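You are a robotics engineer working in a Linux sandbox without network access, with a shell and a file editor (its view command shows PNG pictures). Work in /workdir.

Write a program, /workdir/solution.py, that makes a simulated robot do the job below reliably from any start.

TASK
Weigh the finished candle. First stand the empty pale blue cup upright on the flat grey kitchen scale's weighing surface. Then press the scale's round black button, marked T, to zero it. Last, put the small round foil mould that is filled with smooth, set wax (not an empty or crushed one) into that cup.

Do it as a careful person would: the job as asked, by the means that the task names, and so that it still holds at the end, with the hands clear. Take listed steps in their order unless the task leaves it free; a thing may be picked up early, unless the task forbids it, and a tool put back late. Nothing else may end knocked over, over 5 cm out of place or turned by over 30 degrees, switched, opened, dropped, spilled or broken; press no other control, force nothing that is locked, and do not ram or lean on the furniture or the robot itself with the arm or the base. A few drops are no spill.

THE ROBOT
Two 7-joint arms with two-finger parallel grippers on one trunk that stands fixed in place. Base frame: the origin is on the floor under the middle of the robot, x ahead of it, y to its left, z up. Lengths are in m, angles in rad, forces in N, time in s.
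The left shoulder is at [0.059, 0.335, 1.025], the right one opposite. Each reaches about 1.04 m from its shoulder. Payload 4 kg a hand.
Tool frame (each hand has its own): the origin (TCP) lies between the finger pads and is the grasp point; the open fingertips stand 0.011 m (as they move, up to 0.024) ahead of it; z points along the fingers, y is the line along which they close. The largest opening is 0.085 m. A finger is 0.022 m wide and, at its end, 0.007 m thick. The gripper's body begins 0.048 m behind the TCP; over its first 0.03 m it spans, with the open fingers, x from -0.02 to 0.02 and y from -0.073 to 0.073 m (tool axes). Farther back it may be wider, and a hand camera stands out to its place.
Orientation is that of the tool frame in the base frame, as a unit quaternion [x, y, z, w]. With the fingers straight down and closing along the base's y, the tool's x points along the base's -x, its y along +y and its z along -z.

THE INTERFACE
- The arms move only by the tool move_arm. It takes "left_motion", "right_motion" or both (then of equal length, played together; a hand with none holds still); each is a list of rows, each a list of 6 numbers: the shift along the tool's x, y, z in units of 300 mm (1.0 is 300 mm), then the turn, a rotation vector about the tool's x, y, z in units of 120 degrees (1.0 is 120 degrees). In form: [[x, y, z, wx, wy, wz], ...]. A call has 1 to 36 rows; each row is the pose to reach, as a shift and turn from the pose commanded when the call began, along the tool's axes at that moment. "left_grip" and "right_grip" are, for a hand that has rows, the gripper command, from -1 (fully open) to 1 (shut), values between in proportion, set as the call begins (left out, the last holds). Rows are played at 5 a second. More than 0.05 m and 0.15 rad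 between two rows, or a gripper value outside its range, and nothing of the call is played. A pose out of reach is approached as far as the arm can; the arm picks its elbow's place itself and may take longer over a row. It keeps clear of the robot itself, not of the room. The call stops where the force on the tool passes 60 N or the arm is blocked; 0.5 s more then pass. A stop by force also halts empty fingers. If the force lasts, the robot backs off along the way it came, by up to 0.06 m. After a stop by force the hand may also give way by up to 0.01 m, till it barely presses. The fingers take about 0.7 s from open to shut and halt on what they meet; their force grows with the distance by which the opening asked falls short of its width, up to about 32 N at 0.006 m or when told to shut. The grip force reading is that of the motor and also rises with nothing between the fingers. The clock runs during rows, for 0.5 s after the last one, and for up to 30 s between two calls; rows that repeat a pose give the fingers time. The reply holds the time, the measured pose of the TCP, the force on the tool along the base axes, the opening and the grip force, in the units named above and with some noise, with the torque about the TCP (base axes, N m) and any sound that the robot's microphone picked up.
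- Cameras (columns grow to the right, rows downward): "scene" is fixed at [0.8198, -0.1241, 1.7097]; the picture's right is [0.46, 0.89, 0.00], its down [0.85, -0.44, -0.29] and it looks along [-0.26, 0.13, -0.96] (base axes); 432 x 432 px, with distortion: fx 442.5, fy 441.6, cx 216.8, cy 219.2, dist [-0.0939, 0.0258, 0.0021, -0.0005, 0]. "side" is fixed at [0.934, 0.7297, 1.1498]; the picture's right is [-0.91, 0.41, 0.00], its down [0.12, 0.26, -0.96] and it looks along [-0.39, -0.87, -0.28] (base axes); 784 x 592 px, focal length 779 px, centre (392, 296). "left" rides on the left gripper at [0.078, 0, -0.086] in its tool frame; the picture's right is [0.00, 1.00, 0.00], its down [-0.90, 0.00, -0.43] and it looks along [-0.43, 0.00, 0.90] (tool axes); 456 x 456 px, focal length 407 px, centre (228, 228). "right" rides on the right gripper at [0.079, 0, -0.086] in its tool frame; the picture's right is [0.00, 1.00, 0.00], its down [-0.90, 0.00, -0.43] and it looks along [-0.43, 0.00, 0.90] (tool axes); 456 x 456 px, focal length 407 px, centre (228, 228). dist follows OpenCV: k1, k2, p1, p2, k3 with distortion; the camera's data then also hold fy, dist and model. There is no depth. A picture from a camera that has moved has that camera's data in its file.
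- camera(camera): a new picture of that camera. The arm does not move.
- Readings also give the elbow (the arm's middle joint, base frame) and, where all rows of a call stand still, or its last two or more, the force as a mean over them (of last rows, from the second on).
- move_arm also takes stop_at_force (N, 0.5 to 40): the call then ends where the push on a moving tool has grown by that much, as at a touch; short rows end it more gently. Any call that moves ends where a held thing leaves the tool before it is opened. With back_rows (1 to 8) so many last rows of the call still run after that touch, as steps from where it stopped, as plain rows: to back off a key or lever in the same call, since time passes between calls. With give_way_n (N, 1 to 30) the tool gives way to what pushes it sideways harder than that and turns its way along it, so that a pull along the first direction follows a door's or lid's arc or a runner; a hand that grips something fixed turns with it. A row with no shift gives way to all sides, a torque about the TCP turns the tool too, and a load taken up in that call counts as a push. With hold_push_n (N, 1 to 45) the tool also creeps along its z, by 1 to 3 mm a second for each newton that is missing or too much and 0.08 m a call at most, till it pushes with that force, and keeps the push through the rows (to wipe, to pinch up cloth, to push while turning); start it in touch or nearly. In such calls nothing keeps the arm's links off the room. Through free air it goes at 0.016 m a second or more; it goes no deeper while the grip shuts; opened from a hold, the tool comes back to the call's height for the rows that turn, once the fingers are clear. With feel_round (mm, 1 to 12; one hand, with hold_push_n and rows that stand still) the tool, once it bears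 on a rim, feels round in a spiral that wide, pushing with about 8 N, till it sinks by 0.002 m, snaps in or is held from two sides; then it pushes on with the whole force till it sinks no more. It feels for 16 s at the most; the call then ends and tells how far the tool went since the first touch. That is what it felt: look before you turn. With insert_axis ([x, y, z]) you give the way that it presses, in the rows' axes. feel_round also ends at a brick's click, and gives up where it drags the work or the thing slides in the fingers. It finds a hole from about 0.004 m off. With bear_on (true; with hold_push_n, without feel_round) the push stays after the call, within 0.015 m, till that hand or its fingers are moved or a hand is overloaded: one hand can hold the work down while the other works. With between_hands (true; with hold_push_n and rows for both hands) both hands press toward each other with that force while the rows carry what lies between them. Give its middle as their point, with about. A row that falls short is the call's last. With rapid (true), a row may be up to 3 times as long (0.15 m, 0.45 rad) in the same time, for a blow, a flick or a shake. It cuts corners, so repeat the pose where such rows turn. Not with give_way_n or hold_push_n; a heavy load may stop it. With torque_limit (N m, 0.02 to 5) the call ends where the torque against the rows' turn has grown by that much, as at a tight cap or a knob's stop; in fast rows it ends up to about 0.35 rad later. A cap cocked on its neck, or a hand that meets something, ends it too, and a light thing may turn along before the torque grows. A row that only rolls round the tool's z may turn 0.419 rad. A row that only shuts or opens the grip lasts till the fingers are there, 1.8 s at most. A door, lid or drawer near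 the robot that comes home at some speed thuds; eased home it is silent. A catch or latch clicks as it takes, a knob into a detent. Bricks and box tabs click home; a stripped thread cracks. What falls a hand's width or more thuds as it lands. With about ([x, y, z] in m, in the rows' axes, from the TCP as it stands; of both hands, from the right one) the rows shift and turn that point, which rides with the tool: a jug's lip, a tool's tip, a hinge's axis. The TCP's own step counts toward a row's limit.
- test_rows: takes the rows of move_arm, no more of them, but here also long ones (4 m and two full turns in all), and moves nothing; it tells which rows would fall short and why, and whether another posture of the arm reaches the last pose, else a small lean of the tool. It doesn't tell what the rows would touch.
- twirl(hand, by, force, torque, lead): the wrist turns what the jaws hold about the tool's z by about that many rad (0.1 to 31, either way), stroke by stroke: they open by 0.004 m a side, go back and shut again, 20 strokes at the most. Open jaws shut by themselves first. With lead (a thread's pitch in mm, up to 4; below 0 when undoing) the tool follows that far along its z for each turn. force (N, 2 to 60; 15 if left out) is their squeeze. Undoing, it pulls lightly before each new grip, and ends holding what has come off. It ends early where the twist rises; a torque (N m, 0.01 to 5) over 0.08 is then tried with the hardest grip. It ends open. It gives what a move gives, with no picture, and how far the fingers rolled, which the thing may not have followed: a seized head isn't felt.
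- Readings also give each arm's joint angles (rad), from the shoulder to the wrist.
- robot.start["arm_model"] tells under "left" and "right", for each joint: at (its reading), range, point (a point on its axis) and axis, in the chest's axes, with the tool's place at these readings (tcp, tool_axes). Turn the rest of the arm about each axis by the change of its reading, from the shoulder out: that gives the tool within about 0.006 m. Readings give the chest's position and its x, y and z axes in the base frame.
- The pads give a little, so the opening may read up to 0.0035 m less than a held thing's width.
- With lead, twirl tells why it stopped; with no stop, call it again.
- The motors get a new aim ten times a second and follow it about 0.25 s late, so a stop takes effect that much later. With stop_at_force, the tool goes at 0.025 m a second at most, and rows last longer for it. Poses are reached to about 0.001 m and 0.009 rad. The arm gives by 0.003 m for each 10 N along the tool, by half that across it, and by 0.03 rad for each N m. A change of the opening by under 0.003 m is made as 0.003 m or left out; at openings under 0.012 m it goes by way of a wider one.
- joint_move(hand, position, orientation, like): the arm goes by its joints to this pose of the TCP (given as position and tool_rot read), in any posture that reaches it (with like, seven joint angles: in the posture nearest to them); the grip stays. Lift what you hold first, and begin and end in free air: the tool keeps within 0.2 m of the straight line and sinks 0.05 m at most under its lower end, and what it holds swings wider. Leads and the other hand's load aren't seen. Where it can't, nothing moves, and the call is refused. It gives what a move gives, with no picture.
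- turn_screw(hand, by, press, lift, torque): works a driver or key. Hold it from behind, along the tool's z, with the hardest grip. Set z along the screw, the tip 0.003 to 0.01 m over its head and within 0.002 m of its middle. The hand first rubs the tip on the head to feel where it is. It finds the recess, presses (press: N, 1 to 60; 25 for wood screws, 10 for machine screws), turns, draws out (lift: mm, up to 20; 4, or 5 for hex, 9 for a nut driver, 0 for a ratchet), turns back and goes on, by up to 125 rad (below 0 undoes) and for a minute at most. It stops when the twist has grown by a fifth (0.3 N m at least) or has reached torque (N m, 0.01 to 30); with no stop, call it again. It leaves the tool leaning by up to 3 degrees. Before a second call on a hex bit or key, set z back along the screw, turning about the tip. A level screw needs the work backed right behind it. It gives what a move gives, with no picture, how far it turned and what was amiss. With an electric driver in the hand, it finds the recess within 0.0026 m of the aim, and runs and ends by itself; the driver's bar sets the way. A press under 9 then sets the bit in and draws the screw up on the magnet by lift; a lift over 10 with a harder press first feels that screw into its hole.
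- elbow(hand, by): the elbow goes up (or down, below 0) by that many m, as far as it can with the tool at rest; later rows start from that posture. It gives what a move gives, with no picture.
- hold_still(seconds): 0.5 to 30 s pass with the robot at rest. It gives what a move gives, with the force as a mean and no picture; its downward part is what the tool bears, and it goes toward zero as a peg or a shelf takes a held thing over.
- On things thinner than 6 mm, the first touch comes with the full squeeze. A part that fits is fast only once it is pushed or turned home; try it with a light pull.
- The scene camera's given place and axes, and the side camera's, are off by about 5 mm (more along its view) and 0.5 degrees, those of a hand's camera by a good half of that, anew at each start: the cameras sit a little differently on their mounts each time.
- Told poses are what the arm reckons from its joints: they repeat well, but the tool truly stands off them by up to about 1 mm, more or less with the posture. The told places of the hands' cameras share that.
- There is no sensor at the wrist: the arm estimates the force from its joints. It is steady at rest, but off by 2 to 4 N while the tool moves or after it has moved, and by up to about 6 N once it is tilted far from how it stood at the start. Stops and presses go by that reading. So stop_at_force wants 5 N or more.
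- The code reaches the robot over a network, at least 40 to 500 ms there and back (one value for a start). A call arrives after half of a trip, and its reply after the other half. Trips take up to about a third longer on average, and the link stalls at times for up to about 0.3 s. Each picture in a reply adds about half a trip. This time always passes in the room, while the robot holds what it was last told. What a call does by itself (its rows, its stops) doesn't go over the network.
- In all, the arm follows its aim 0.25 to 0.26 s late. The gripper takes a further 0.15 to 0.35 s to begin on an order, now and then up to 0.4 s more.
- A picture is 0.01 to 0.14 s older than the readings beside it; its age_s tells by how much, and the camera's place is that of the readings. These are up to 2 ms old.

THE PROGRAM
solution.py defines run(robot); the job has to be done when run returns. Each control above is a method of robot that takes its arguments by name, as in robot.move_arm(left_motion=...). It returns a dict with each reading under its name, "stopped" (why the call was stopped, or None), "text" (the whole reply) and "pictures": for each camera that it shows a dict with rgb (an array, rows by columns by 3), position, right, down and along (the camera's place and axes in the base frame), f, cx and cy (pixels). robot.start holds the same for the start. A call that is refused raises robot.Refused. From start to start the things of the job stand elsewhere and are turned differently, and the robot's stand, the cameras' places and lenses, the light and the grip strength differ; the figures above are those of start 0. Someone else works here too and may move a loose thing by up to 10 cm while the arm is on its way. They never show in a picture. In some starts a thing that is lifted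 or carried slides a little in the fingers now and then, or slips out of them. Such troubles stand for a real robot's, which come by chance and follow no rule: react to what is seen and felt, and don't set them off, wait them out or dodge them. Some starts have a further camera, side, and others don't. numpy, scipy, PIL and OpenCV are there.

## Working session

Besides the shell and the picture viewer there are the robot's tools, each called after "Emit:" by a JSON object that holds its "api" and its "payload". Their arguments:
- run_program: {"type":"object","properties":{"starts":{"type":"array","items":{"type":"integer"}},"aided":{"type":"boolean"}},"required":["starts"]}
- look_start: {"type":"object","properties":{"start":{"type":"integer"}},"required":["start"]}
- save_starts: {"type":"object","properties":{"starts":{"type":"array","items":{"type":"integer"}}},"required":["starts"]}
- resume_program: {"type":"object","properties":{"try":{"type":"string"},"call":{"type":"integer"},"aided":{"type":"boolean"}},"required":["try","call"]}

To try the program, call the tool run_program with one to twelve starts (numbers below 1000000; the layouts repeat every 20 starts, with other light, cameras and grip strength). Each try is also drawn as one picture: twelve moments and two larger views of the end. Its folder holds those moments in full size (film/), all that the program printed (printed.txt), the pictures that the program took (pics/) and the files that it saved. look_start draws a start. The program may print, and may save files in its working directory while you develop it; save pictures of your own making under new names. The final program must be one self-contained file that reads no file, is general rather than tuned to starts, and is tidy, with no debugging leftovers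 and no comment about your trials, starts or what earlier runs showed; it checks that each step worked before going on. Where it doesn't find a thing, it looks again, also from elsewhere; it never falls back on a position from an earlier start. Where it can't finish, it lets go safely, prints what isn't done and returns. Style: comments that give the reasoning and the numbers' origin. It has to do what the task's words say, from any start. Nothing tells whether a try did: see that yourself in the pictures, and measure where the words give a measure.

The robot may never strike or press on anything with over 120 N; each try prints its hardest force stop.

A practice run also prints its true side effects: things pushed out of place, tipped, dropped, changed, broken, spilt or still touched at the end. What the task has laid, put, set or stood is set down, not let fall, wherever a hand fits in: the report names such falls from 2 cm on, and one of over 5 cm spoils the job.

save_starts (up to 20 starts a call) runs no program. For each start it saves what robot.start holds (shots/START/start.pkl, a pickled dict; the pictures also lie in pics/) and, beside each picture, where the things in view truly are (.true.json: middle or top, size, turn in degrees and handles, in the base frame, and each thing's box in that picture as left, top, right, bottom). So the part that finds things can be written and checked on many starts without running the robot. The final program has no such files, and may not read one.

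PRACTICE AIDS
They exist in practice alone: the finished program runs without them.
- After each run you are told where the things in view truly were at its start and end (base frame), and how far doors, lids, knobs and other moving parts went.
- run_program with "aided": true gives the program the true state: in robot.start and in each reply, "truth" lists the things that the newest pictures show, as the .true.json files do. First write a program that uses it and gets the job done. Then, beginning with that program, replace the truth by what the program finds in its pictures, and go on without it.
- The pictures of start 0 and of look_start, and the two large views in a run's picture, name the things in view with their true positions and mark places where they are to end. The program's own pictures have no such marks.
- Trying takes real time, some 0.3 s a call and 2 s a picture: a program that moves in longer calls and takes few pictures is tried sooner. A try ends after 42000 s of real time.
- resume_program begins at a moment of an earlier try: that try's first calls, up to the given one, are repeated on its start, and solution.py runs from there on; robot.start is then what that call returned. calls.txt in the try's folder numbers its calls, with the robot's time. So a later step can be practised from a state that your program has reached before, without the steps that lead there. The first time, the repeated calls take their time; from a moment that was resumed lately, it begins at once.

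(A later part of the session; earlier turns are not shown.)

Emit:
{"api": "run_program", "payload": {"starts": [2,5,7,8], "aided": true}}

```text
start 2: the program ran to its end; ended at 1003 s after 527 calls; force stops 0; side effects: none; picture: runs/018_start2/film.png
truly, at the start (base frame, m): weighing cup middle [0.783, 0.236, 0.794], turned 92.0 degrees; kitchen scale pan top [0.718, -0.05, 0.782], turned -90.0 degrees; kitchen scale tare button middle [0.614, -0.105, 0.783], slid to -0.0 (shut 0.0, open 0.002); wax-filled foil mould middle [0.543, 0.053, 0.771], turned 123.0 degrees; foil mould middle [0.614, 0.395, 0.767], turned 58.0 degrees; sponge middle [0.6, -0.28, 0.78]; foil mould middle [0.691, 0.405, 0.767], turned -81.0 degrees; kitchen scale middle [0.7, -0.05, 0.773], turned -90.0 degrees; foil mould middle [0.689, 0.447, 0.767], turned -119.0 degrees; foil mould middle [0.727, 0.464, 0.767], turned 138.0 degrees
truly, at the end (base frame, m): weighing cup middle [0.718, -0.05, 0.812], turned 77.0 degrees; kitchen scale pan top [0.718, -0.05, 0.782], turned -90.0 degrees; kitchen scale tare button middle [0.614, -0.105, 0.783], slid to -0.0 (shut 0.0, open 0.002); wax-filled foil mould middle [0.576, 0.036, 0.771], turned -48.0 degrees; steel spoon middle [0.529, 0.627, 0.769], turned -89.0 degrees; foil mould middle [0.614, 0.395, 0.767], turned 58.0 degrees; cooling tray middle [0.62, -0.52, 0.772], turned -94.0 degrees; sponge middle [0.6, -0.28, 0.78]
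truly, parts that move: kitchen scale tare button slides from 0 (shut) to 2 (open) mm: -0 at the start, -0 to 2 on the way, -0 at the end; upper organiser drawer slides from 0 (shut) to 85 (open) mm: 0 at the start, 0 to 0 on the way, 0 at the end; lower organiser drawer slides from 0 (shut) to 85 (open) mm: 0 at the start, 0 to 0 on the way, 0 at the end
Looking again: the cup has been moved.
DROP 1 (array([ 51., 113.]), 0.783, 86)
Looking again: dropped on purpose.
Looking again: the wax-filled mould had to be laid flat.
DROP 2 (array([ 96., 239.]), 0.783, 86)
Looking again: dropped on purpose.
Looking again: the wax-filled mould had to be laid flat.
DROP 3 (array([-118.,   95.]), 0.771, 0)
Looking again: dropped on purpose.
DROP 4 (array([ -2., 115.]), 0.783, 86)
Looking again: dropped on purpose.
Looking again: the left hand can't get at the wax-filled mould.
Looking again: the right hand can't get at the wax-filled mould.
Looking again: the left hand can't get at the wax-filled mould.
Looking again: the right hand can't get at the wax-filled mould.
Looking again: the left hand can't get at the wax-filled mould.
Looking again: the wax-filled mould had to be laid flat.
DROP 5 (array([-123.,   85.]), 0.771, 180)
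Looking again: dropped on purpose.
Looking again: the wax-filled mould had to be laid flat.
Looking again: the wax-filled mould had to be laid flat.
Looking again: the wax-filled mould had to be laid flat.
Looking again: the wax-filled mould had to be laid flat.
Looking again: the wax-filled mould had to be laid flat.
Looking again: the wax-filled mould had to be laid flat.
Looking again: the wax-filled mould had to be laid flat.
Looking again: the wax-filled mould had to be laid flat.
Looking again: the wax-filled mould had to be laid flat.
Looking again: the wax-filled mould had to be laid flat.
Looking again: the wax-filled mould had to be laid flat.
Looking again: the wax-filled mould had to be laid flat.
Looking again: the wax-filled mould had to be laid flat.
Looking again: the wax-filled mould had to be laid flat.
Looking again: the wax-filled mould had to be laid flat.
Looking again: the wax-filled mould had to be laid flat.
Looking again: the wax-filled mould had to be laid flat.
Looking again: the wax-filled mould had to be laid flat.
Looking again: the wax-filled mould had to be laid flat.
Looking again: the wax-filled mould had to be laid flat.
Looking again: the wax-filled mould had to be laid flat.
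Looking again: the wax-filled mould had to be laid flat.
Looking again: the wax-filled mould had to be laid flat.
Looking again: the wax-filled mould had to be laid flat.
Looking again: the wax-filled mould had to be laid flat.
Looking again: the wax-filled mould had to be laid flat.
Not done: putting the mould into the cup.

start 5: the program ran to its end; ended at 482 s after 314 calls; force stops 0; side effects: none; picture: runs/018_start5/film.png
truly, at the start (base frame, m): weighing cup middle [0.642, 0.162, 0.794], turned 14.0 degrees; kitchen scale pan top [0.718, -0.05, 0.782], turned -90.0 degrees; kitchen scale tare button middle [0.614, -0.105, 0.783], slid to -0.0 (shut 0.0, open 0.002); wax-filled foil mould middle [0.586, 0.302, 0.771], turned 178.0 degrees; foil mould middle [0.614, 0.395, 0.767], turned 58.0 degrees; foil mould middle [0.691, 0.405, 0.767], turned -81.0 degrees; foil mould middle [0.689, 0.447, 0.767], turned -119.0 degrees; foil mould middle [0.727, 0.464, 0.767], turned 138.0 degrees
truly, at the end (base frame, m): weighing cup middle [0.718, -0.051, 0.812], turned 0.0 degrees; kitchen scale pan top [0.718, -0.05, 0.782], turned -90.0 degrees; kitchen scale tare button middle [0.614, -0.105, 0.783], slid to -0.0 (shut 0.0, open 0.002); wax-filled foil mould middle [0.721, -0.053, 0.793], turned -85.0 degrees; steel spoon middle [0.529, 0.627, 0.769], turned -89.0 degrees; foil mould middle [0.614, 0.395, 0.767], turned 58.0 degrees; cooling tray middle [0.62, -0.52, 0.772], turned -94.0 degrees; sponge middle [0.6, -0.28, 0.78]
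truly, parts that move: kitchen scale tare button slides from 0 (shut) to 2 (open) mm: -0 at the start, -0 to 2 on the way, -0 at the end; upper organiser drawer slides from 0 (shut) to 85 (open) mm: 0 at the start, 0 to 0 on the way, 0 at the end; lower organiser drawer slides from 0 (shut) to 85 (open) mm: 0 at the start, 0 to 0 on the way, 0 at the end
DROP 1 (array([  2., 104.]), 0.78, 31)
Looking again: dropped on purpose.
Looking again: the wax-filled mould has been moved.
Looking again: the wax-filled mould isn't between the fingers.
Looking again: the wax-filled mould has been moved.
Looking again: the wax-filled mould isn't between the fingers.
Looking again: the wax-filled mould isn't between the fingers.
Looking again: the wax-filled mould isn't between the fingers.
Looking again: the wax-filled mould isn't between the fingers.
Looking again: the wax-filled mould isn't between the fingers.
Looking again: the wax-filled mould isn't between the fingers.
Looking again: the wax-filled mould isn't between the fingers.
Looking again: the wax-filled mould isn't between the fingers.
Looking again: the wax-filled mould has been moved.
Looking again: the wax-filled mould isn't between the fingers.
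DROP 2 (array([-165.,   95.]), 0.783, 86)
Looking again: dropped on purpose.
Looking again: the wax-filled mould had to be laid flat.
DROP 3 (array([-47., 138.]), 0.771, 180)
Looking again: dropped on purpose.
DROP 4 (array([-72.,  76.]), 0.789, 180)
Looking again: dropped on purpose.
DROP 5 (array([-115.,  105.]), 0.771, 180)
Looking again: dropped on purpose.
Done.

start 7: the program ran to its end; ended at 384 s after 224 calls; force stops 0; side effects: none; picture: runs/018_start7/film.png
truly, at the start (base frame, m): weighing cup middle [0.627, 0.244, 0.794], turned 3.0 degrees; kitchen scale pan top [0.768, -0.05, 0.782], turned -90.0 degrees; kitchen scale tare button middle [0.664, -0.105, 0.783], slid to -0.0 (shut 0.0, open 0.002); wax-filled foil mould middle [0.777, 0.24, 0.771], turned -157.0 degrees
truly, at the end (base frame, m): weighing cup middle [0.775, -0.037, 0.812], turned -27.0 degrees; kitchen scale pan top [0.768, -0.05, 0.782], turned -90.0 degrees; kitchen scale tare button middle [0.664, -0.105, 0.783], slid to -0.0 (shut 0.0, open 0.002); wax-filled foil mould middle [0.769, -0.039, 0.793], turned -80.0 degrees
truly, parts that move: kitchen scale tare button slides from 0 (shut) to 2 (open) mm: -0 at the start, -0 to 2 on the way, -0 at the end; upper organiser drawer slides from 0 (shut) to 85 (open) mm: 0 at the start, 0 to 0 on the way, 0 at the end; lower organiser drawer slides from 0 (shut) to 85 (open) mm: 0 at the start, 0 to 0 on the way, 0 at the end
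DROP 1 (array([-97.,  66.]), 0.789, 0)
Looking again: dropped on purpose.
DROP 2 (array([-101.,   22.]), 0.789, 0)
Looking again: dropped on purpose.
DROP 3 (array([-36., 112.]), 0.771, 0)
Looking again: dropped on purpose.
DROP 4 (array([-119.,  106.]), 0.783, 86)
Looking again: dropped on purpose.
Looking again: the wax-filled mould had to be laid flat.
DROP 5 (array([ 20., 106.]), 0.771, 180)
Looking again: dropped on purpose.
Looking again: the move was stopped: stopped in row 4 (left hand): the arm was blocked; the commanded pose is now the measured one.
Looking again: the hand doesn't reach its place.
Done.

start 8: the program ran to its end; ended at 1647 s after 976 calls; force stops 0; side effects: none; picture: runs/018_start8/film.png
truly, at the start (base frame, m): weighing cup middle [0.803, 0.312, 0.794], turned 130.0 degrees; kitchen scale pan top [0.768, 0.0, 0.782], turned -90.0 degrees; kitchen scale tare button middle [0.664, -0.055, 0.783], slid to -0.0 (shut 0.0, open 0.002); wax-filled foil mould middle [0.589, 0.165, 0.771], turned 69.0 degrees; sponge middle [0.65, -0.23, 0.78]
truly, at the end (base frame, m): weighing cup middle [0.768, 0.0, 0.812], turned 107.0 degrees; kitchen scale pan top [0.768, 0.0, 0.782], turned -90.0 degrees; kitchen scale tare button middle [0.664, -0.055, 0.783], slid to -0.0 (shut 0.0, open 0.002); wax-filled foil mould middle [0.654, 0.019, 0.789], turned 36.0 degrees
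truly, parts that move: kitchen scale tare button slides from 0 (shut) to 2 (open) mm: -0 at the start, -0 to 2 on the way, -0 at the end; upper organiser drawer slides from 0 (shut) to 85 (open) mm: 0 at the start, 0 to 0 on the way, 0 at the end; lower organiser drawer slides from 0 (shut) to 85 (open) mm: 0 at the start, 0 to 0 on the way, 0 at the end
DROP 1 None
Looking again: dropped on purpose.
DROP 2 (array([-95.,  20.]), 0.789, 180)
Looking again: dropped on purpose.
Looking again: the wax-filled mould isn't to be seen.
Looking again: the wax-filled mould isn't to be seen.
Looking again: the wax-filled mould isn't to be seen.
Looking again: the wax-filled mould isn't to be seen.
Looking again: the wax-filled mould isn't to be seen.
Looking again: the wax-filled mould isn't to be seen.
Looking again: the wax-filled mould isn't to be seen.
Looking again: the wax-filled mould isn't to be seen.
Looking again: the wax-filled mould isn't to be seen.
Looking again: the wax-filled mould isn't to be seen.
Looking again: the wax-filled mould had to be laid flat.
Looking again: the wax-filled mould isn't to be seen.
Looking again: the wax-filled mould isn't to be seen.
Looking again: the wax-filled mould isn't to be seen.
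Looking again: the wax-filled mould isn't to be seen.
Looking again: the wax-filled mould isn't to be seen.
Looking again: the wax-filled mould had to be laid flat.
Looking again: the wax-filled mould isn't to be seen.
Looking again: the wax-filled mould isn't to be seen.
Looking again: the wax-filled mould isn't to be seen.
Looking again: the wax-filled mould isn't to be seen.
Looking again: the wax-filled mould isn't to be seen.
Looking again: the wax-filled mould isn't to be seen.
Looking again: the wax-filled mould isn't to be seen.
Looking again: the wax-filled mould had to be laid flat.
Looking again: the wax-filled mould isn't to be seen.
Looking again: the wax-filled mould isn't to be seen.
Looking again: the wax-filled mould isn't to be seen.
Looking again: the wax-filled mould isn't to be seen.
Looking again: the wax-filled mould isn't to be seen.
Looking again: the wax-filled mould isn't to be seen.
Looking again: the wax-filled mould had to be laid flat.
Looking again: the wax-filled mould isn't to be seen.
Looking again: the wax-filled mould isn't to be seen.
Looking again: the wax-filled mould isn't to be seen.
Looking again: the wax-filled mould isn't to be seen.
Looking again: the wax-filled mould isn't to be seen.
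Looking again: the wax-filled mould isn't to be seen.
Not done: putting the mould into the cup.
```

```bash
cd /workdir && ls && ls dev runs && wc -l src/*.py && cat src/p1_head.py src/p2_vision.py
```

```text
dev
pics
runs
shots
solution.py
src
src_v1
start0
dev:
build.sh
cal.pkl
col.py
e1.py
e2.py
e3.py
e4.py
fz.py
lg.py
lib.py
m_left_0.png
m_left_1.png
m_right_0.png
m_right_1.png
m_scene_0.png
m_scene_1.png
m_side_0.png
m_side_1.png
mk.sh
mont.py
moves.py
prof.py
pv.py
rel.py
rp.py
sheet.py
slide.py
summ.py
t_c5.py
t_cal.py
t_cal2.py
t_cal3.py
t_cal4.py
t_d.py
t_f.py
t_g.py
t_g2.py
t_h.py
t_n.py
t_room.py
t_s.py
t_scene.py
t_v.py
tap.py
vt.py
x_drop.py
x_resume.py
z.png
z2.png

runs:
002_start0
003_start4
004_start4
005_start4
005_start6
008_start1
008_start2
008_start3
009_start0
009_start10
009_start4
009_start5
009_start6
009_start7
009_start8
009_start9
010_start0
010_start4
010_start6
011_start0
012_start11
012_start12
012_start13
012_start14
012_start15
012_start16
012_start17
012_start18
012_start19
012_start20
012_start21
012_start22
013_start0
014_start12
015_start4
016_start12
017_start4
018_start2
018_start5
018_start7
018_start8
  116 src/p1_head.py
  356 src/p2_vision.py
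  154 src/p3_hand.py
  440 src/p4_job.py
 1066 total
"""Weigh the candle: cup onto the scale, press T, wax-filled mould into the cup.

The fixed camera gives rough places. Every place that a hand acts on is then
measured from close by with that hand's camera, which is first calibrated
against its own fingertips. After each step the program looks at what is really
on the scale and does whichever step is due, so that a moved or slipped thing
leads to a repeat of the step.

Lengths are in m, angles in rad, forces in N; places are in the base frame.
"""
import math
from collections import namedtuple

import cv2
import numpy as np
from scipy.optimize import least_squares
from scipy.spatial.transform import Rotation

UP = np.array([0.0, 0.0, 1.0])

# ---- The things' own dimensions ----
CUP_R, CUP_H, CUP_FLOOR = 0.040, 0.060, 0.004  # rim radius, height, floor thickness
CUP_TAPER = 0.13                               # radius lost for each m of depth
MOULD_R, MOULD_H = 0.0195, 0.014
WAX_R, WAX_H = 0.0175, 0.0125    # mean radius and height of the mould's crimped edge
SCALE_HALF, SCALE_H = np.array([0.110, 0.085]), 0.018
# On the scale's top, from its middle: away from the display, and to the left.
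PAN_AT, PAN_HALF = np.array([0.018, 0.0]), 0.070
BUTTON_AT, BUTTON_R, BUTTON_H = np.array([-0.086, -0.055]), 0.009, 0.003
DISPLAY_AT, DISPLAY_HALF = np.array([-0.086, 0.0]), np.array([0.012, 0.030])
BRAND_AT, BRAND_HALF = np.array([0.091, 0.0]), np.array([0.004, 0.021])
BENCH_HEIGHT = 0.76  # usual for a workbench; only seeds the measurement of it

# ---- The robot's dimensions ----
FULL_OPENING = 0.085
PAD_HALF_WIDTH = 0.011
# Behind its last 11 mm a finger is backed by a holder: 12.5 mm thick in all.
FINGER_END, FINGER_THICK = 0.011, 0.0125
CAMERA_AT = np.array([0.078, 0.0, -0.086])     # hand camera, in the tool frame
CAMERA_ALONG = np.array([-0.43, 0.0, 0.903])
TOP_DOWN_LEAN = 0.44  # leaning this far, the hand camera looks straight down
MOST_LEAN = 0.8       # any more, and the gripper's body nears the cup's rim
WRIST_BACK = 0.31     # from the TCP back to the wrist joint
ARM_SPAN = 0.72       # shoulder to wrist, 15 mm short of a straight elbow


def unit(angle):
    """Level unit vector(s) at this heading."""
    return np.stack([np.cos(angle), np.sin(angle), np.zeros_like(angle, float)], -1)


def circle(centre, radius, count=72):
    return centre + radius * unit(np.arange(count) * 2 * math.pi / count)


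def level_distance(a, b):
    return np.linalg.norm(np.subtract(a, b)[..., :2], axis=-1)


def tip_ahead(opening):
    """How far the fingertips stand ahead of the TCP.

    Each finger swings on a 57.5 mm link, whose end lies 37 mm out and 44 mm
    ahead of its pivot when fully open; the tips are then 10 mm ahead.
    """
    out = 0.037 - (FULL_OPENING - opening) / 2
    return 0.010 - 0.044 + math.sqrt(0.0575 ** 2 - out ** 2)


def box_corners(xs, ys, zs):
    return np.array([[x, y, z] for x in xs for y in ys for z in zs])


# The gripper's body and its camera, in the tool frame.
HAND_BOXES = (box_corners((-0.03, 0.03), (-0.06, 0.06), (-0.048, -0.09)),
              box_corners((0.055, 0.10), (-0.022, 0.022), (-0.075, -0.115)))


def finger_boxes(opening):
    """Corners (tool frame) of boxes round each pad, holder and linkage."""
    inner, tip = opening / 2, tip_ahead(opening)
    for side in (-1, 1):
        for half_x, thick, start, end in ((PAD_HALF_WIDTH, 0.0075, 0.0, 0.038),
                                          (0.008, FINGER_THICK, 0.006, 0.042),
                                          (0.016, 0.034, 0.038, 0.065)):
            yield box_corners((-half_x, half_x), (side * inner, side * (inner + thick)),
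                              (tip - start, tip - end))


class Scale(namedtuple("Scale", "centre yaw")):
    """The middle of the scale's top, and the heading away from its display."""

    def point(self, at):
        at = np.asarray(at)
        return (self.centre + at[..., :1] * unit(self.yaw)
                + at[..., 1:] * unit(self.yaw + math.pi / 2))

    def local(self, place):
        offset = np.asarray(place) - self.centre
        return np.stack([offset @ unit(self.yaw), offset @ unit(self.yaw + math.pi / 2)], -1)

    def corners(self, at, half):
        return self.point(at + half * np.array([[1, 1], [1, -1], [-1, -1], [-1, 1]]))

    def outside(self, place):
        """How far a place lies outside the scale's outline; below 0 inside it."""
        return (np.abs(self.local(place)) - SCALE_HALF).max(axis=-1)

    def sides(self, grow=0.0):
        """Points along its four sides, short of the round corners, moved outward by `grow`."""
        ticks, ones = np.linspace(-0.7, 0.7, 20), np.ones(20)
        sides = np.vstack([np.column_stack(pair) for pair in
                           ((ones, ticks), (-ones, ticks), (ticks, ones), (ticks, -ones))])
        return self.point(sides * SCALE_HALF + grow * np.trunc(sides))


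# ======================================================================
# Seeing
# ======================================================================

def log_colours(rgb):
    """Redness and blueness as log ratios, which shade and exposure don't change."""
    r, g, b = np.moveaxis(np.log(rgb + 4.0), -1, 0)
    return r - g, b - (r + g) / 2


def sample(image, pixels):
    """Bilinear values at pixel places (the first pixel's middle is 0.5, 0.5)."""
    places = np.asarray(pixels, np.float32) - 0.5
    return cv2.remap(image, places[..., 0], places[..., 1], cv2.INTER_LINEAR,
                     borderMode=cv2.BORDER_CONSTANT, borderValue=0)


class View:
    """One picture with its camera's geometry."""

    def __init__(self, picture, neutral=0.02):
        self.rgb = picture["rgb"].astype(np.float32)
        self.origin = np.array(picture["position"], float)
        self.axes = np.column_stack([picture[k] for k in ("right", "down", "along")])
        self.focal = np.array([picture["f"], picture.get("fy", picture["f"])])
        self.middle = np.array([picture["cx"], picture["cy"]])
        self.distortion = picture.get("dist")
        self.usable = np.zeros(self.rgb.shape[:2], np.float32)
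        self.usable[2:-2, 2:-2] = 1
        self.grey = self.rgb.mean(axis=2)
        self.redness, blueness = log_colours(cv2.GaussianBlur(self.rgb, (0, 0), 1.0))
        # The pink table is the white balance: grey things are 0.10 bluer than it.
        # After that, pink reads -0.10, the scale and foil 0, cup and wax 0.12 to 0.16.
        pink = (self.redness > 0.25) & (blueness > -0.22)  # wood is as red, but far less blue
        lit = pink & (self.grey > 70)
        self.neutral = float(np.median(blueness[lit])) + 0.10 if lit.mean() > 0.03 else neutral
        self.blueness = blueness - self.neutral
        self.ground = pink.astype(np.float32)  # what the things of the job can stand on

    def project(self, points, mount=None):
        """Pixels of base-frame points; `mount` is a correction to try out."""
        origin, axes = (self.origin, self.axes) if mount is None else self.remounted(mount)
        seen = (np.asarray(points) - origin) @ axes
        depth = np.maximum(seen[..., 2], 1e-3)
        x, y = seen[..., 0] / depth, seen[..., 1] / depth
        if self.distortion is not None:
            k1, k2, p1, p2, k3 = self.distortion
            r2 = np.minimum(x * x + y * y, 1.5)  # the polynomial folds back far outside
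            gain = 1 + r2 * (k1 + r2 * (k2 + r2 * k3))
            x, y = (x * gain + 2 * p1 * x * y + p2 * (r2 + 2 * x * x),
                    y * gain + p1 * (r2 + 2 * y * y) + 2 * p2 * x * y)
        return np.stack([x, y], -1) * self.focal + self.middle

    def remounted(self, mount):
        """The camera shifted along its own axes by mount[:3] and rolled by mount[3]."""
        roll = Rotation.from_rotvec([0, 0, mount[3]]).as_matrix()
        return self.origin + self.axes @ mount[:3], self.axes @ roll

    def paint(self, mask, points, value):
        """Set a mask in the part of the picture that this convex body covers."""
        hull = cv2.convexHull(np.clip(self.project(points), -5000, 5000).astype(np.int32))
        cv2.fillConvexPoly(mask, hull, value)
        cv2.polylines(mask, [hull], True, value, 3)

    def hide(self, points):
        self.paint(self.usable, points, 0)

    def mean(self, image, points):
        """An image's mean over those of the points that are in sight; 0 if none is."""
        pixels = self.project(points)[None]
        usable = sample(self.usable, pixels) > 0.99
        return float(sample(image, pixels)[usable].mean()) if usable.any() else 0.0

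    def stands_free(self, centre, radius):
        """Whether table or scale shows round it, as round no spot on the floor or on another bench."""
        return self.mean(self.ground, circle(centre, 1.6 * radius)) > 0.5

    def plan(self, centre, half, step):
        """Points of a level square round `centre`, and their pixels."""
        ticks = np.arange(-half, half + step / 2, step)
        x, y = np.meshgrid(ticks, ticks)
        points = centre + np.stack([x, y, np.zeros_like(x)], -1)
        return points, self.project(points)

    def at_height(self, point, height):
        """Where the line of sight through `point` has this height."""
        return self.origin + (point - self.origin) * (height - self.origin[2]) / (point[2] - self.origin[2])


def fit_outline(view, image, outline, start, reaches, least_step):
    """Fit a shape's parameters to the edges where `image` falls off outward.

    `outline(parameters)` gives pixels on the shape and pixels just outside them.
    Each pass looks for the edge within its reach (pixels) of the outline, then
    solves robustly. Returns the parameters and the share of the outline that
    has an edge on it, or None if too little of it shows.
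    """
    parameters = np.array(start, float)
    for reach in reaches:
        pixels, outside = outline(parameters)
        normals = outside - pixels
        normals /= np.linalg.norm(normals, axis=1, keepdims=True)
        ticks = np.arange(-reach - 1.5, reach + 1.51, 0.25)
        rays = pixels[:, None] + ticks[:, None] * normals[:, None]
        along = 1.2 * normals[:, None, ::-1] * [1, -1]
        profiles = sum(sample(image, rays + k * along) for k in (-1, 0, 1)) / 3
        profiles = cv2.GaussianBlur(profiles, (9, 1), 2)
        fall = profiles[:, :-12] - profiles[:, 12:]  # over 3 pixels: lenses blur that much
        fall[sample(view.usable, rays[:, 6:-6]) < 0.99] = 0
        found = fall.max(axis=1) > least_step
        if found.sum() < 0.25 * len(found):
            return None
        edges = pixels + ticks[6:-6][fall.argmax(axis=1), None] * normals

        def misfit(values):
            return ((outline(values)[0] - edges) * normals).sum(axis=1)[found]

        parameters = least_squares(misfit, parameters, loss="cauchy", f_scale=max(0.7, reach / 5),
                                   x_scale=0.001, max_nfev=30).x
    return parameters, float((np.abs(misfit(parameters)) < max(1.2, reaches[-1] / 2)).sum() / len(found))


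def finger_edges(opening):
    """Points on the pads' dark edges as the hand camera sees them, and points just outside."""
    tip, near, far = tip_ahead(opening), PAD_HALF_WIDTH, -0.0092  # the rubber is narrower
    face, seam, back = opening / 2 - 0.0004, opening / 2 + 0.002, opening / 2 + 0.0071
    lines = (((near, face + 0.001, tip - 0.001), (near, face + 0.006, tip - 0.001), (0, 0, 1)),
             ((0.006, face, tip), (-0.006, face, tip), (0, -1, 0)),
             ((far, face, tip - 0.007), (far, face, tip - 0.030), (0, -1, 0)),
             # The pad's light grey side, against the rubber and against the holder.
             ((near, seam, tip - 0.005), (near, seam, tip - 0.033), (0, 1, 0)),
             ((near, back, tip - 0.014), (near, back, tip - 0.028), (0, -1, 0)))
    points, outward = [], []
    for side in (-1, 1):
        for first, last, normal in lines:
            points.append(np.linspace(first, last, 10) * [1, side, 1])
            outward.append(np.tile(np.multiply(normal, [1, side, 1]), (10, 1)))
    return np.vstack(points), np.vstack(points) + 0.001 * np.vstack(outward)


def measure_mount(view, tcp, rotation, opening):
    """The hand camera's error on its mount, from where the open fingers show.

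    The told place is about 3 mm off, while cup and fingers have 2 mm of play.
    A small tilt is taken up as a shift, which is exact at the fingers' distance.
    """
    points, outside = (tcp + p @ rotation.T for p in finger_edges(opening))
    normals = view.project(outside) - view.project(points)
    normals *= 2 / np.linalg.norm(normals, axis=1, keepdims=True)
    # A coarse search over four times the expected shift, then a fit.
    across, deep = np.arange(-0.0102, 0.0103, 0.0006), np.arange(-0.015, 0.0151, 0.0015)
    shifts = box_corners(across, across, deep)
    pixels = view.project(points[::2] - (shifts @ view.axes.T)[:, None])
    contrast = sample(view.grey, pixels + normals[::2]) - sample(view.grey, pixels - normals[::2])
    best = shifts[np.tanh(contrast / 25).sum(axis=1).argmax()]
    fit = fit_outline(view, -view.grey, lambda m: (view.project(points, m), view.project(outside, m)),
                      [*best, 0], (4, 3.5), 12)
    return fit[0] if fit and fit[1] > 0.75 else None


def find_discs(view, likeness, centre, half, radius, least):
    """Level discs of this radius near `centre`, best first, as (score, place).

    `likeness` is an image from 0 to 1; a disc is like inside and unlike round it.
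    """
    step = radius / 8
    points, pixels = view.plan(centre, half + 1.4 * radius, step)
    usable = sample(view.usable, pixels) > 0.99
    like = sample(likeness, pixels)
    score, count = np.zeros_like(like), np.zeros_like(like)
    headings = unit(np.arange(24) * math.pi / 12)[:, 1::-1]
    for heading in headings:
        inner, outer = (tuple(-np.rint(heading * k * radius / step).astype(int)) for k in (0.78, 1.28))
        both = np.roll(usable, inner, (0, 1)) & np.roll(usable, outer, (0, 1))
        score += both * np.roll(like, inner, (0, 1)) * (1 - np.roll(like, outer, (0, 1)))
        count += both
    # Up to 40 % of a disc may be hidden without costing it anything.
    score = cv2.GaussianBlur(score / np.maximum(count, 0.6 * len(headings)), (0, 0), 0.8)
    score[np.abs(points - centre).max(axis=2) > half] = 0
    peaks = (score == cv2.dilate(score, np.ones((9, 9), np.uint8))) & (score > least)
    return sorted(zip(score[peaks], points[peaks]), key=lambda peak: -peak[0])[:6]


def fit_circle(view, image, centre, radius, least_step, reach, free_height=False):
    """The level circle's middle that fits the edges within `reach` (m) of it."""
    def middle(values):
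        return values if free_height else np.append(values, centre[2])

    def outline(values):
        return tuple(view.project(circle(middle(values), r)) for r in (radius, radius + 0.001))

    pixels_per_m = view.focal[0] / np.linalg.norm(centre - view.origin)
    last = max(2.5, reach * pixels_per_m / 3)
    fit = fit_outline(view, image, outline, centre if free_height else centre[:2],
                      (max(last, reach * pixels_per_m), 1.5 * last, last), least_step)
    return fit and (middle(fit[0]), fit[1])


def pale_blue(view):
    return np.clip((view.blueness - 0.025) / 0.055, 0, 1)


def blue_edges(view):
    """Falls off from cup or wax to the pink table and to the grey scale alike."""
    return view.rgb[..., 2] - 0.75 * view.rgb[..., 0]


def roughness(view, centre, radius):
    """Fine contrast within a disc: crumpled foil glitters, set wax doesn't."""
    points, pixels = view.plan(centre, radius, 0.0005)
    light = np.log(sample(view.grey, pixels) + 10)
    inside = (np.linalg.norm(points - centre, axis=2) < radius) & (sample(view.usable, pixels) > 0.99)
    detail = light - cv2.GaussianBlur(light, (0, 0), 3)
    return float(detail[inside].std()) if inside.sum() > 50 else math.nan


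def see_cup(view, near, half):
    """The middle of the upright cup's rim, within `half` of `near` and about as high.

    The rim's known width gives its height, which also tells it from other discs.
    """
    for _, rough in find_discs(view, pale_blue(view), near, half, CUP_R, 0.4):
        fit = fit_circle(view, blue_edges(view), rough, CUP_R, 5, 0.008, free_height=True)
        if fit and fit[1] > 0.4 and abs(fit[0][2] - near[2]) < 0.03:
            return fit[0]
    return None


def see_mould(view, near, half):
    """The middle of the wax's top, within `half` of `near` and at its height."""
    for _, rough in find_discs(view, pale_blue(view), near, half, WAX_R, 0.5):
        fit = fit_circle(view, view.blueness, rough, WAX_R, 0.03, 0.005)
        if (fit and fit[1] > 0.4 and roughness(view, fit[0], 0.65 * WAX_R) < 0.06
                and view.stands_free(fit[0], MOULD_R)):
            return fit[0]
    return None


def see_foil(view, near, half):
    """A mould in any posture, by its glitter: (middle, width across, heading across).

    Glitter varies in every direction at once, which edges and shadows don't.
    """
    step = 0.0007
    points, pixels = view.plan(near, half + 0.03, step)
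    light = np.log(sample(view.grey, pixels) + 10)
    glitter = np.sqrt(np.abs(cv2.cornerMinEigenVal(light, 5))) / 2  # foil 0.05 and more, table 0.01
    usable = cv2.erode((sample(view.usable, pixels) > 0.99).astype(np.uint8), np.ones((7, 7), np.uint8))
    disc = cv2.getStructuringElement(cv2.MORPH_ELLIPSE, (11, 11))
    patches = cv2.morphologyEx(usable * (glitter > 0.03), cv2.MORPH_CLOSE, disc)
    # Fill each patch, as wax is plain; then drop thin lines that hang on it.
    cv2.drawContours(patches, cv2.findContours(patches, cv2.RETR_EXTERNAL, cv2.CHAIN_APPROX_SIMPLE)[0], -1, 1, -1)
    patches = cv2.morphologyEx(patches, cv2.MORPH_OPEN, disc)
    found = []
    for contour in cv2.findContours(patches, cv2.RETR_EXTERNAL, cv2.CHAIN_APPROX_NONE)[0]:
        (column, row), sides, angle = cv2.minAreaRect(contour)
        middle = points[0, 0] + [column * step, row * step, 0]
        width, length = np.sort(sides) * step
        silvery = view.mean(view.blueness, circle(middle, 0.005)) > -0.1
        if (0.8 < length / (2 * MOULD_R) < 1.35 and width > MOULD_H and silvery
                and np.abs(middle - near).max() < half and view.stands_free(middle, MOULD_R)):
            found.append((middle, width, math.radians(angle + (0 if sides[0] < sides[1] else 90))))
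    return min(found, key=lambda patch: level_distance(patch[0], near), default=None)


def see_overturned(view, near, half):
    """The middle of a mould that lies on either face; on its edge it looks half as wide."""
    patch = see_foil(view, near, half)
    return patch[0] if patch and patch[1] > 1.6 * MOULD_R else None


def cup_holds_mould(view, rim):
    """The empty cup's floor is plain; the mould's foil edge glitters on it."""
    return roughness(view, rim + (CUP_FLOOR + WAX_H - CUP_H) * UP, 0.024) > 0.05


def spot_scale(view, near, half):
    """The scale, roughly and either way round: a slab of its size amid the pink."""
    step = 0.003
    points, pixels = view.plan(near, half, step)
    slab = ((sample(view.redness, pixels) < 0.17) & (sample(view.usable, pixels) > 0.99)).astype(np.uint8)
    slab = cv2.morphologyEx(slab, cv2.MORPH_CLOSE, np.ones((3, 3), np.uint8))
    # Rolling a 0.10 m disc round inside it drops the cup and other neighbours.
    slab = cv2.morphologyEx(slab, cv2.MORPH_OPEN, cv2.getStructuringElement(cv2.MORPH_ELLIPSE, (33, 33)))
    found = []
    for contour in cv2.findContours(slab, cv2.RETR_EXTERNAL, cv2.CHAIN_APPROX_NONE)[0]:
        (column, row), sides, angle = cv2.minAreaRect(contour)
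        sizes = (np.sort(sides)[::-1] + 1) * step / (2 * SCALE_HALF)
        filled = cv2.contourArea(contour) / max(sides[0] * sides[1], 1)
        if filled > 0.85 and abs(sizes[0] / sizes[1] - 1) < 0.1 and abs(sizes.mean() - 1) < 0.2:
            centre = points[0, 0] + [column * step, row * step, 0]
            # It looks larger by as much as it is nearer than assumed.
            centre = view.origin + (centre - view.origin) / sizes.mean()
            yaw = math.radians(angle + (90 if sides[0] < sides[1] else 0))
            found.append((np.abs(sizes - 1).sum(), Scale(centre, yaw)))
    return min(found, key=lambda f: f[0])[1] if found else None


def see_button(view, near):
    """The middle of the black button's top, within a few mm of `near`."""
    _, pixels = view.plan(near, 0.018, 0.002)
    around = max(float(np.median(sample(view.grey, pixels))), 1.0)
    dark = np.clip((0.85 - view.grey / around) / 0.25, 0, 1)
    for _, rough in find_discs(view, dark, near, 0.008, BUTTON_R, 0.45):
        fit = fit_circle(view, -view.grey, rough, BUTTON_R, 8, 0.002)
        if fit and fit[1] > 0.5:
            return fit[0]
    return None


def see_scale(view, near):
    """The scale's top from its four sides; the button tells which end is which."""
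    rough = spot_scale(view, near, 0.3)
    if rough is None:
        return None

    def outline(values):
        return tuple(view.project(Scale(values[:3], values[3]).sides(grow)) for grow in (0, 0.001))

    fit = fit_outline(view, -view.redness, outline, [*rough.centre, rough.yaw], (10, 4, 2.5), 0.06)
    if fit is None or fit[1] < 0.6:
        return None
    for turn in (0, math.pi):
        scale = Scale(fit[0][:3], fit[0][3] + turn)
        if see_button(view, scale.point(BUTTON_AT) + BUTTON_H * UP) is not None:
            return scale
    return None


def scale_is_at(view, scale):
    """Whether pink lies just outside, and not just inside, what shows of this outline."""
    return view.mean(view.ground, scale.sides(0.01)) - view.mean(view.ground, scale.sides(-0.01)) > 0.8


def reads_zero(view, scale):
    """Whether the display says "0 g"; None where glare or a finger makes it unreadable."""
    step = 0.0004
    down, across = (np.arange(half - 0.0012, 0.0012 - half, -step) for half in DISPLAY_HALF)
    pixels = view.project(scale.point(DISPLAY_AT + np.stack(np.meshgrid(down, across, indexing="ij"), -1)))
    light = cv2.GaussianBlur(sample(view.grey, pixels), (0, 0), 1)
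    ink, paper, brightest = np.percentile(light, [3, 60, 98])
    if sample(view.usable, pixels).min() < 0.99 or ink > 0.7 * paper or brightest > 1.35 * paper:
        return None
    contours, nesting = cv2.findContours((light < (ink + paper) / 2).astype(np.uint8),
                                         cv2.RETR_CCOMP, cv2.CHAIN_APPROX_SIMPLE)
    boxes = [cv2.boundingRect(contour) for contour in contours]
    # Characters are 15 mm tall. Only a 0 has a hole of over half its height.
    characters = sorted((box, i) for i, box in enumerate(boxes)
                        if nesting[0, i, 3] < 0 and box[3] * step > 0.010)
    if len(characters) < 2:
        return None
    (_, _, _, height), first = characters[0]
    return len(characters) == 2 and any(box[3] > 0.55 * height for i, box in enumerate(boxes)
                                        if nesting[0, i, 3] == first)
```

```bash
cd /workdir && cat src/p3_hand.py
```

```text
# ======================================================================
# Moving
# ======================================================================

class Upset(Exception):
    """A step went wrong; a fresh look will tell how to go on."""


class OutOfReach(Upset):
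    """This hand can't get at the thing; the other one may."""


def downward(heading, lean):
    """Tool axes with the tips leaning toward `heading` and the camera on that far side.

    The fingers close along a level line, so an upright round thing stays upright.
    """
    x = unit(heading) * math.cos(lean) + UP * math.sin(lean)
    z = unit(heading) * math.sin(lean) - UP * math.cos(lean)
    return np.column_stack([x, np.cross(z, x), z])


class Hand:
    """One arm with its gripper and camera, moved in base-frame terms."""

    def __init__(self, robot, side):
        self.robot, self.side, self.reply = robot, side, robot.start
        model = robot.start["arm_model"][side]
        self.shoulder = robot.start["chest position"] + model["point"][1] @ np.array(robot.start["chest axes"])
        self.roll_sense = np.sign(np.dot(model["axis"][6], model["tool_axes"][2]))
        self.asked = FULL_OPENING
        self.mount, self.neutral = None, 0.02
        self.prepare(robot.start["pictures"][side])

    def reading(self, name):
        return np.array(self.reply[f"{self.side}_{name}"])

    @property
    def position(self):
        return self.reading("position")

    @property
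    def rotation(self):
        return Rotation.from_quat(self.reading("tool_rot")).as_matrix()

    @property
    def opening(self):
        return float(self.reading("opening"))

    def holds(self):
        """Empty fingers reach the opening asked to within 0.6 mm."""
        return self.opening > self.asked + 0.0012

    def prepare(self, picture):
        """A view with the mount's error taken out and the fingers masked."""
        view = View(picture, self.neutral)
        self.neutral = view.neutral
        if self.mount is None and self.opening > FULL_OPENING - 0.002:
            self.mount = measure_mount(view, self.position, self.rotation, self.opening)
        if self.mount is not None:
            view.origin, view.axes = view.remounted(self.mount)
        for box in finger_boxes(self.opening):
            view.hide(self.position + box @ self.rotation.T)
        return view

    def look(self):
        return self.prepare(self.robot.camera(camera=self.side)["pictures"][self.side])

    def play(self, rows, opening=None, **stops):
        """Play rows of tool-frame shifts (m) and turns (rad); tells why they stopped early."""
        order = {f"{self.side}_motion": (np.array(rows) / ([0.3] * 3 + [math.radians(120)] * 3)).tolist()}
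        if opening is not None:
            self.asked = opening
            order[f"{self.side}_grip"] = 1 - 2 * opening / FULL_OPENING
        self.reply = self.robot.move_arm(**order, **stops)
        return self.reply["stopped"]

    def grip(self, opening):
        self.play(np.zeros((3, 6)), opening)

    def nudge(self, shift):
        """A step from the pose last commanded, so that steps add up against resistance."""
        return self.play([[*(shift @ self.rotation), 0, 0, 0]])

    def glide(self, position, rotation, step, opening=None, **stops):
        """One straight move, eased in and out, of at most `step` a row."""
        shift = (position - self.position) @ self.rotation
        turn = Rotation.from_matrix(self.rotation.T @ rotation).as_rotvec()
        # Easing makes the middle rows 1.5 times the mean. A call has 36 rows, of
        # which the last two stand still to let the arm catch up.
        count = 1.5 * max(np.linalg.norm(shift) / step, np.linalg.norm(turn) / 0.12)
        count = int(np.clip(math.ceil(count), 1, 34))
        phase = np.minimum(np.arange(1, count + 3) / count, 1)
        return self.play(np.outer(phase ** 2 * (3 - 2 * phase), [*shift, *turn]), opening, **stops)

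    def go(self, position, rotation=None, step=0.04, opening=None, within=0.003, **stops):
        """Move through free air and make sure of having arrived."""
        rotation = self.rotation if rotation is None else rotation
        for _ in range(3):
            stopped = self.glide(position, rotation, step, opening, **stops)
            if stopped:
                raise Upset(f"the move was stopped: {stopped}")
            if np.linalg.norm(position - self.position) < within:
                return
            opening = None
        if np.linalg.norm(position - self.position) > within + 0.002:
            raise Upset("the hand doesn't reach its place")

    def back_off(self, distance, step=0.02):
        """Withdraw along the fingers: that never needs more reach."""
        self.go(self.position - distance * self.rotation[:, 2], step=step, within=0.01)

    def withdrawn(self, height):
        """Where withdrawing along the fingers brings the TCP to this height."""
        return self.position + (height - self.position[2]) / self.rotation[2, 2] * self.rotation[:, 2]

    def heading_to(self, place):
        """Straight out from the shoulder, along which a lean adds most reach."""
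        return math.atan2(*(place - self.shoulder)[1::-1])

    def lean_for(self, heading, place):
        """The lean that gives a view from straight above, or more if the reach needs it."""
        lean = TOP_DOWN_LEAN
        while lean < MOST_LEAN and np.linalg.norm(
                place - WRIST_BACK * downward(heading, lean)[:, 2] - self.shoulder) > ARM_SPAN:
            lean += 0.02
        return lean

    def facing(self, place):
        heading = self.heading_to(place)
        return downward(heading, self.lean_for(heading, place))

    def look_from_above(self, place, distance):
        """Open the fingers and centre the camera on `place` from this far."""
        rotation = self.facing(place)
        self.go(place - rotation @ (CAMERA_AT + distance * CAMERA_ALONG), rotation,
                opening=FULL_OPENING, within=0.02)
        return self.look()

    def turn_camera_outward(self):
        """Half a roll, toward the middle of the last joint's range.

        On the near side the camera would dip toward the table as the hand leans.
        """
        if self.rotation[0, 0] < 0:
            roll = -math.pi * self.roll_sense * np.sign(self.reading("joint angles")[6])
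            self.play([[0, 0, 0, 0, 0, roll * k / 11] for k in range(1, 12)])

    def park(self):
        """Hang in front of the own shoulder, short of the table and off the fixed camera's view of it."""
        place = self.shoulder + [0.29, 0.12 * np.sign(self.shoulder[1]), 0.08]
        self.go(place, downward(0.0 if self.rotation[0, 0] > 0 else math.pi, 0.0), within=0.05)
```

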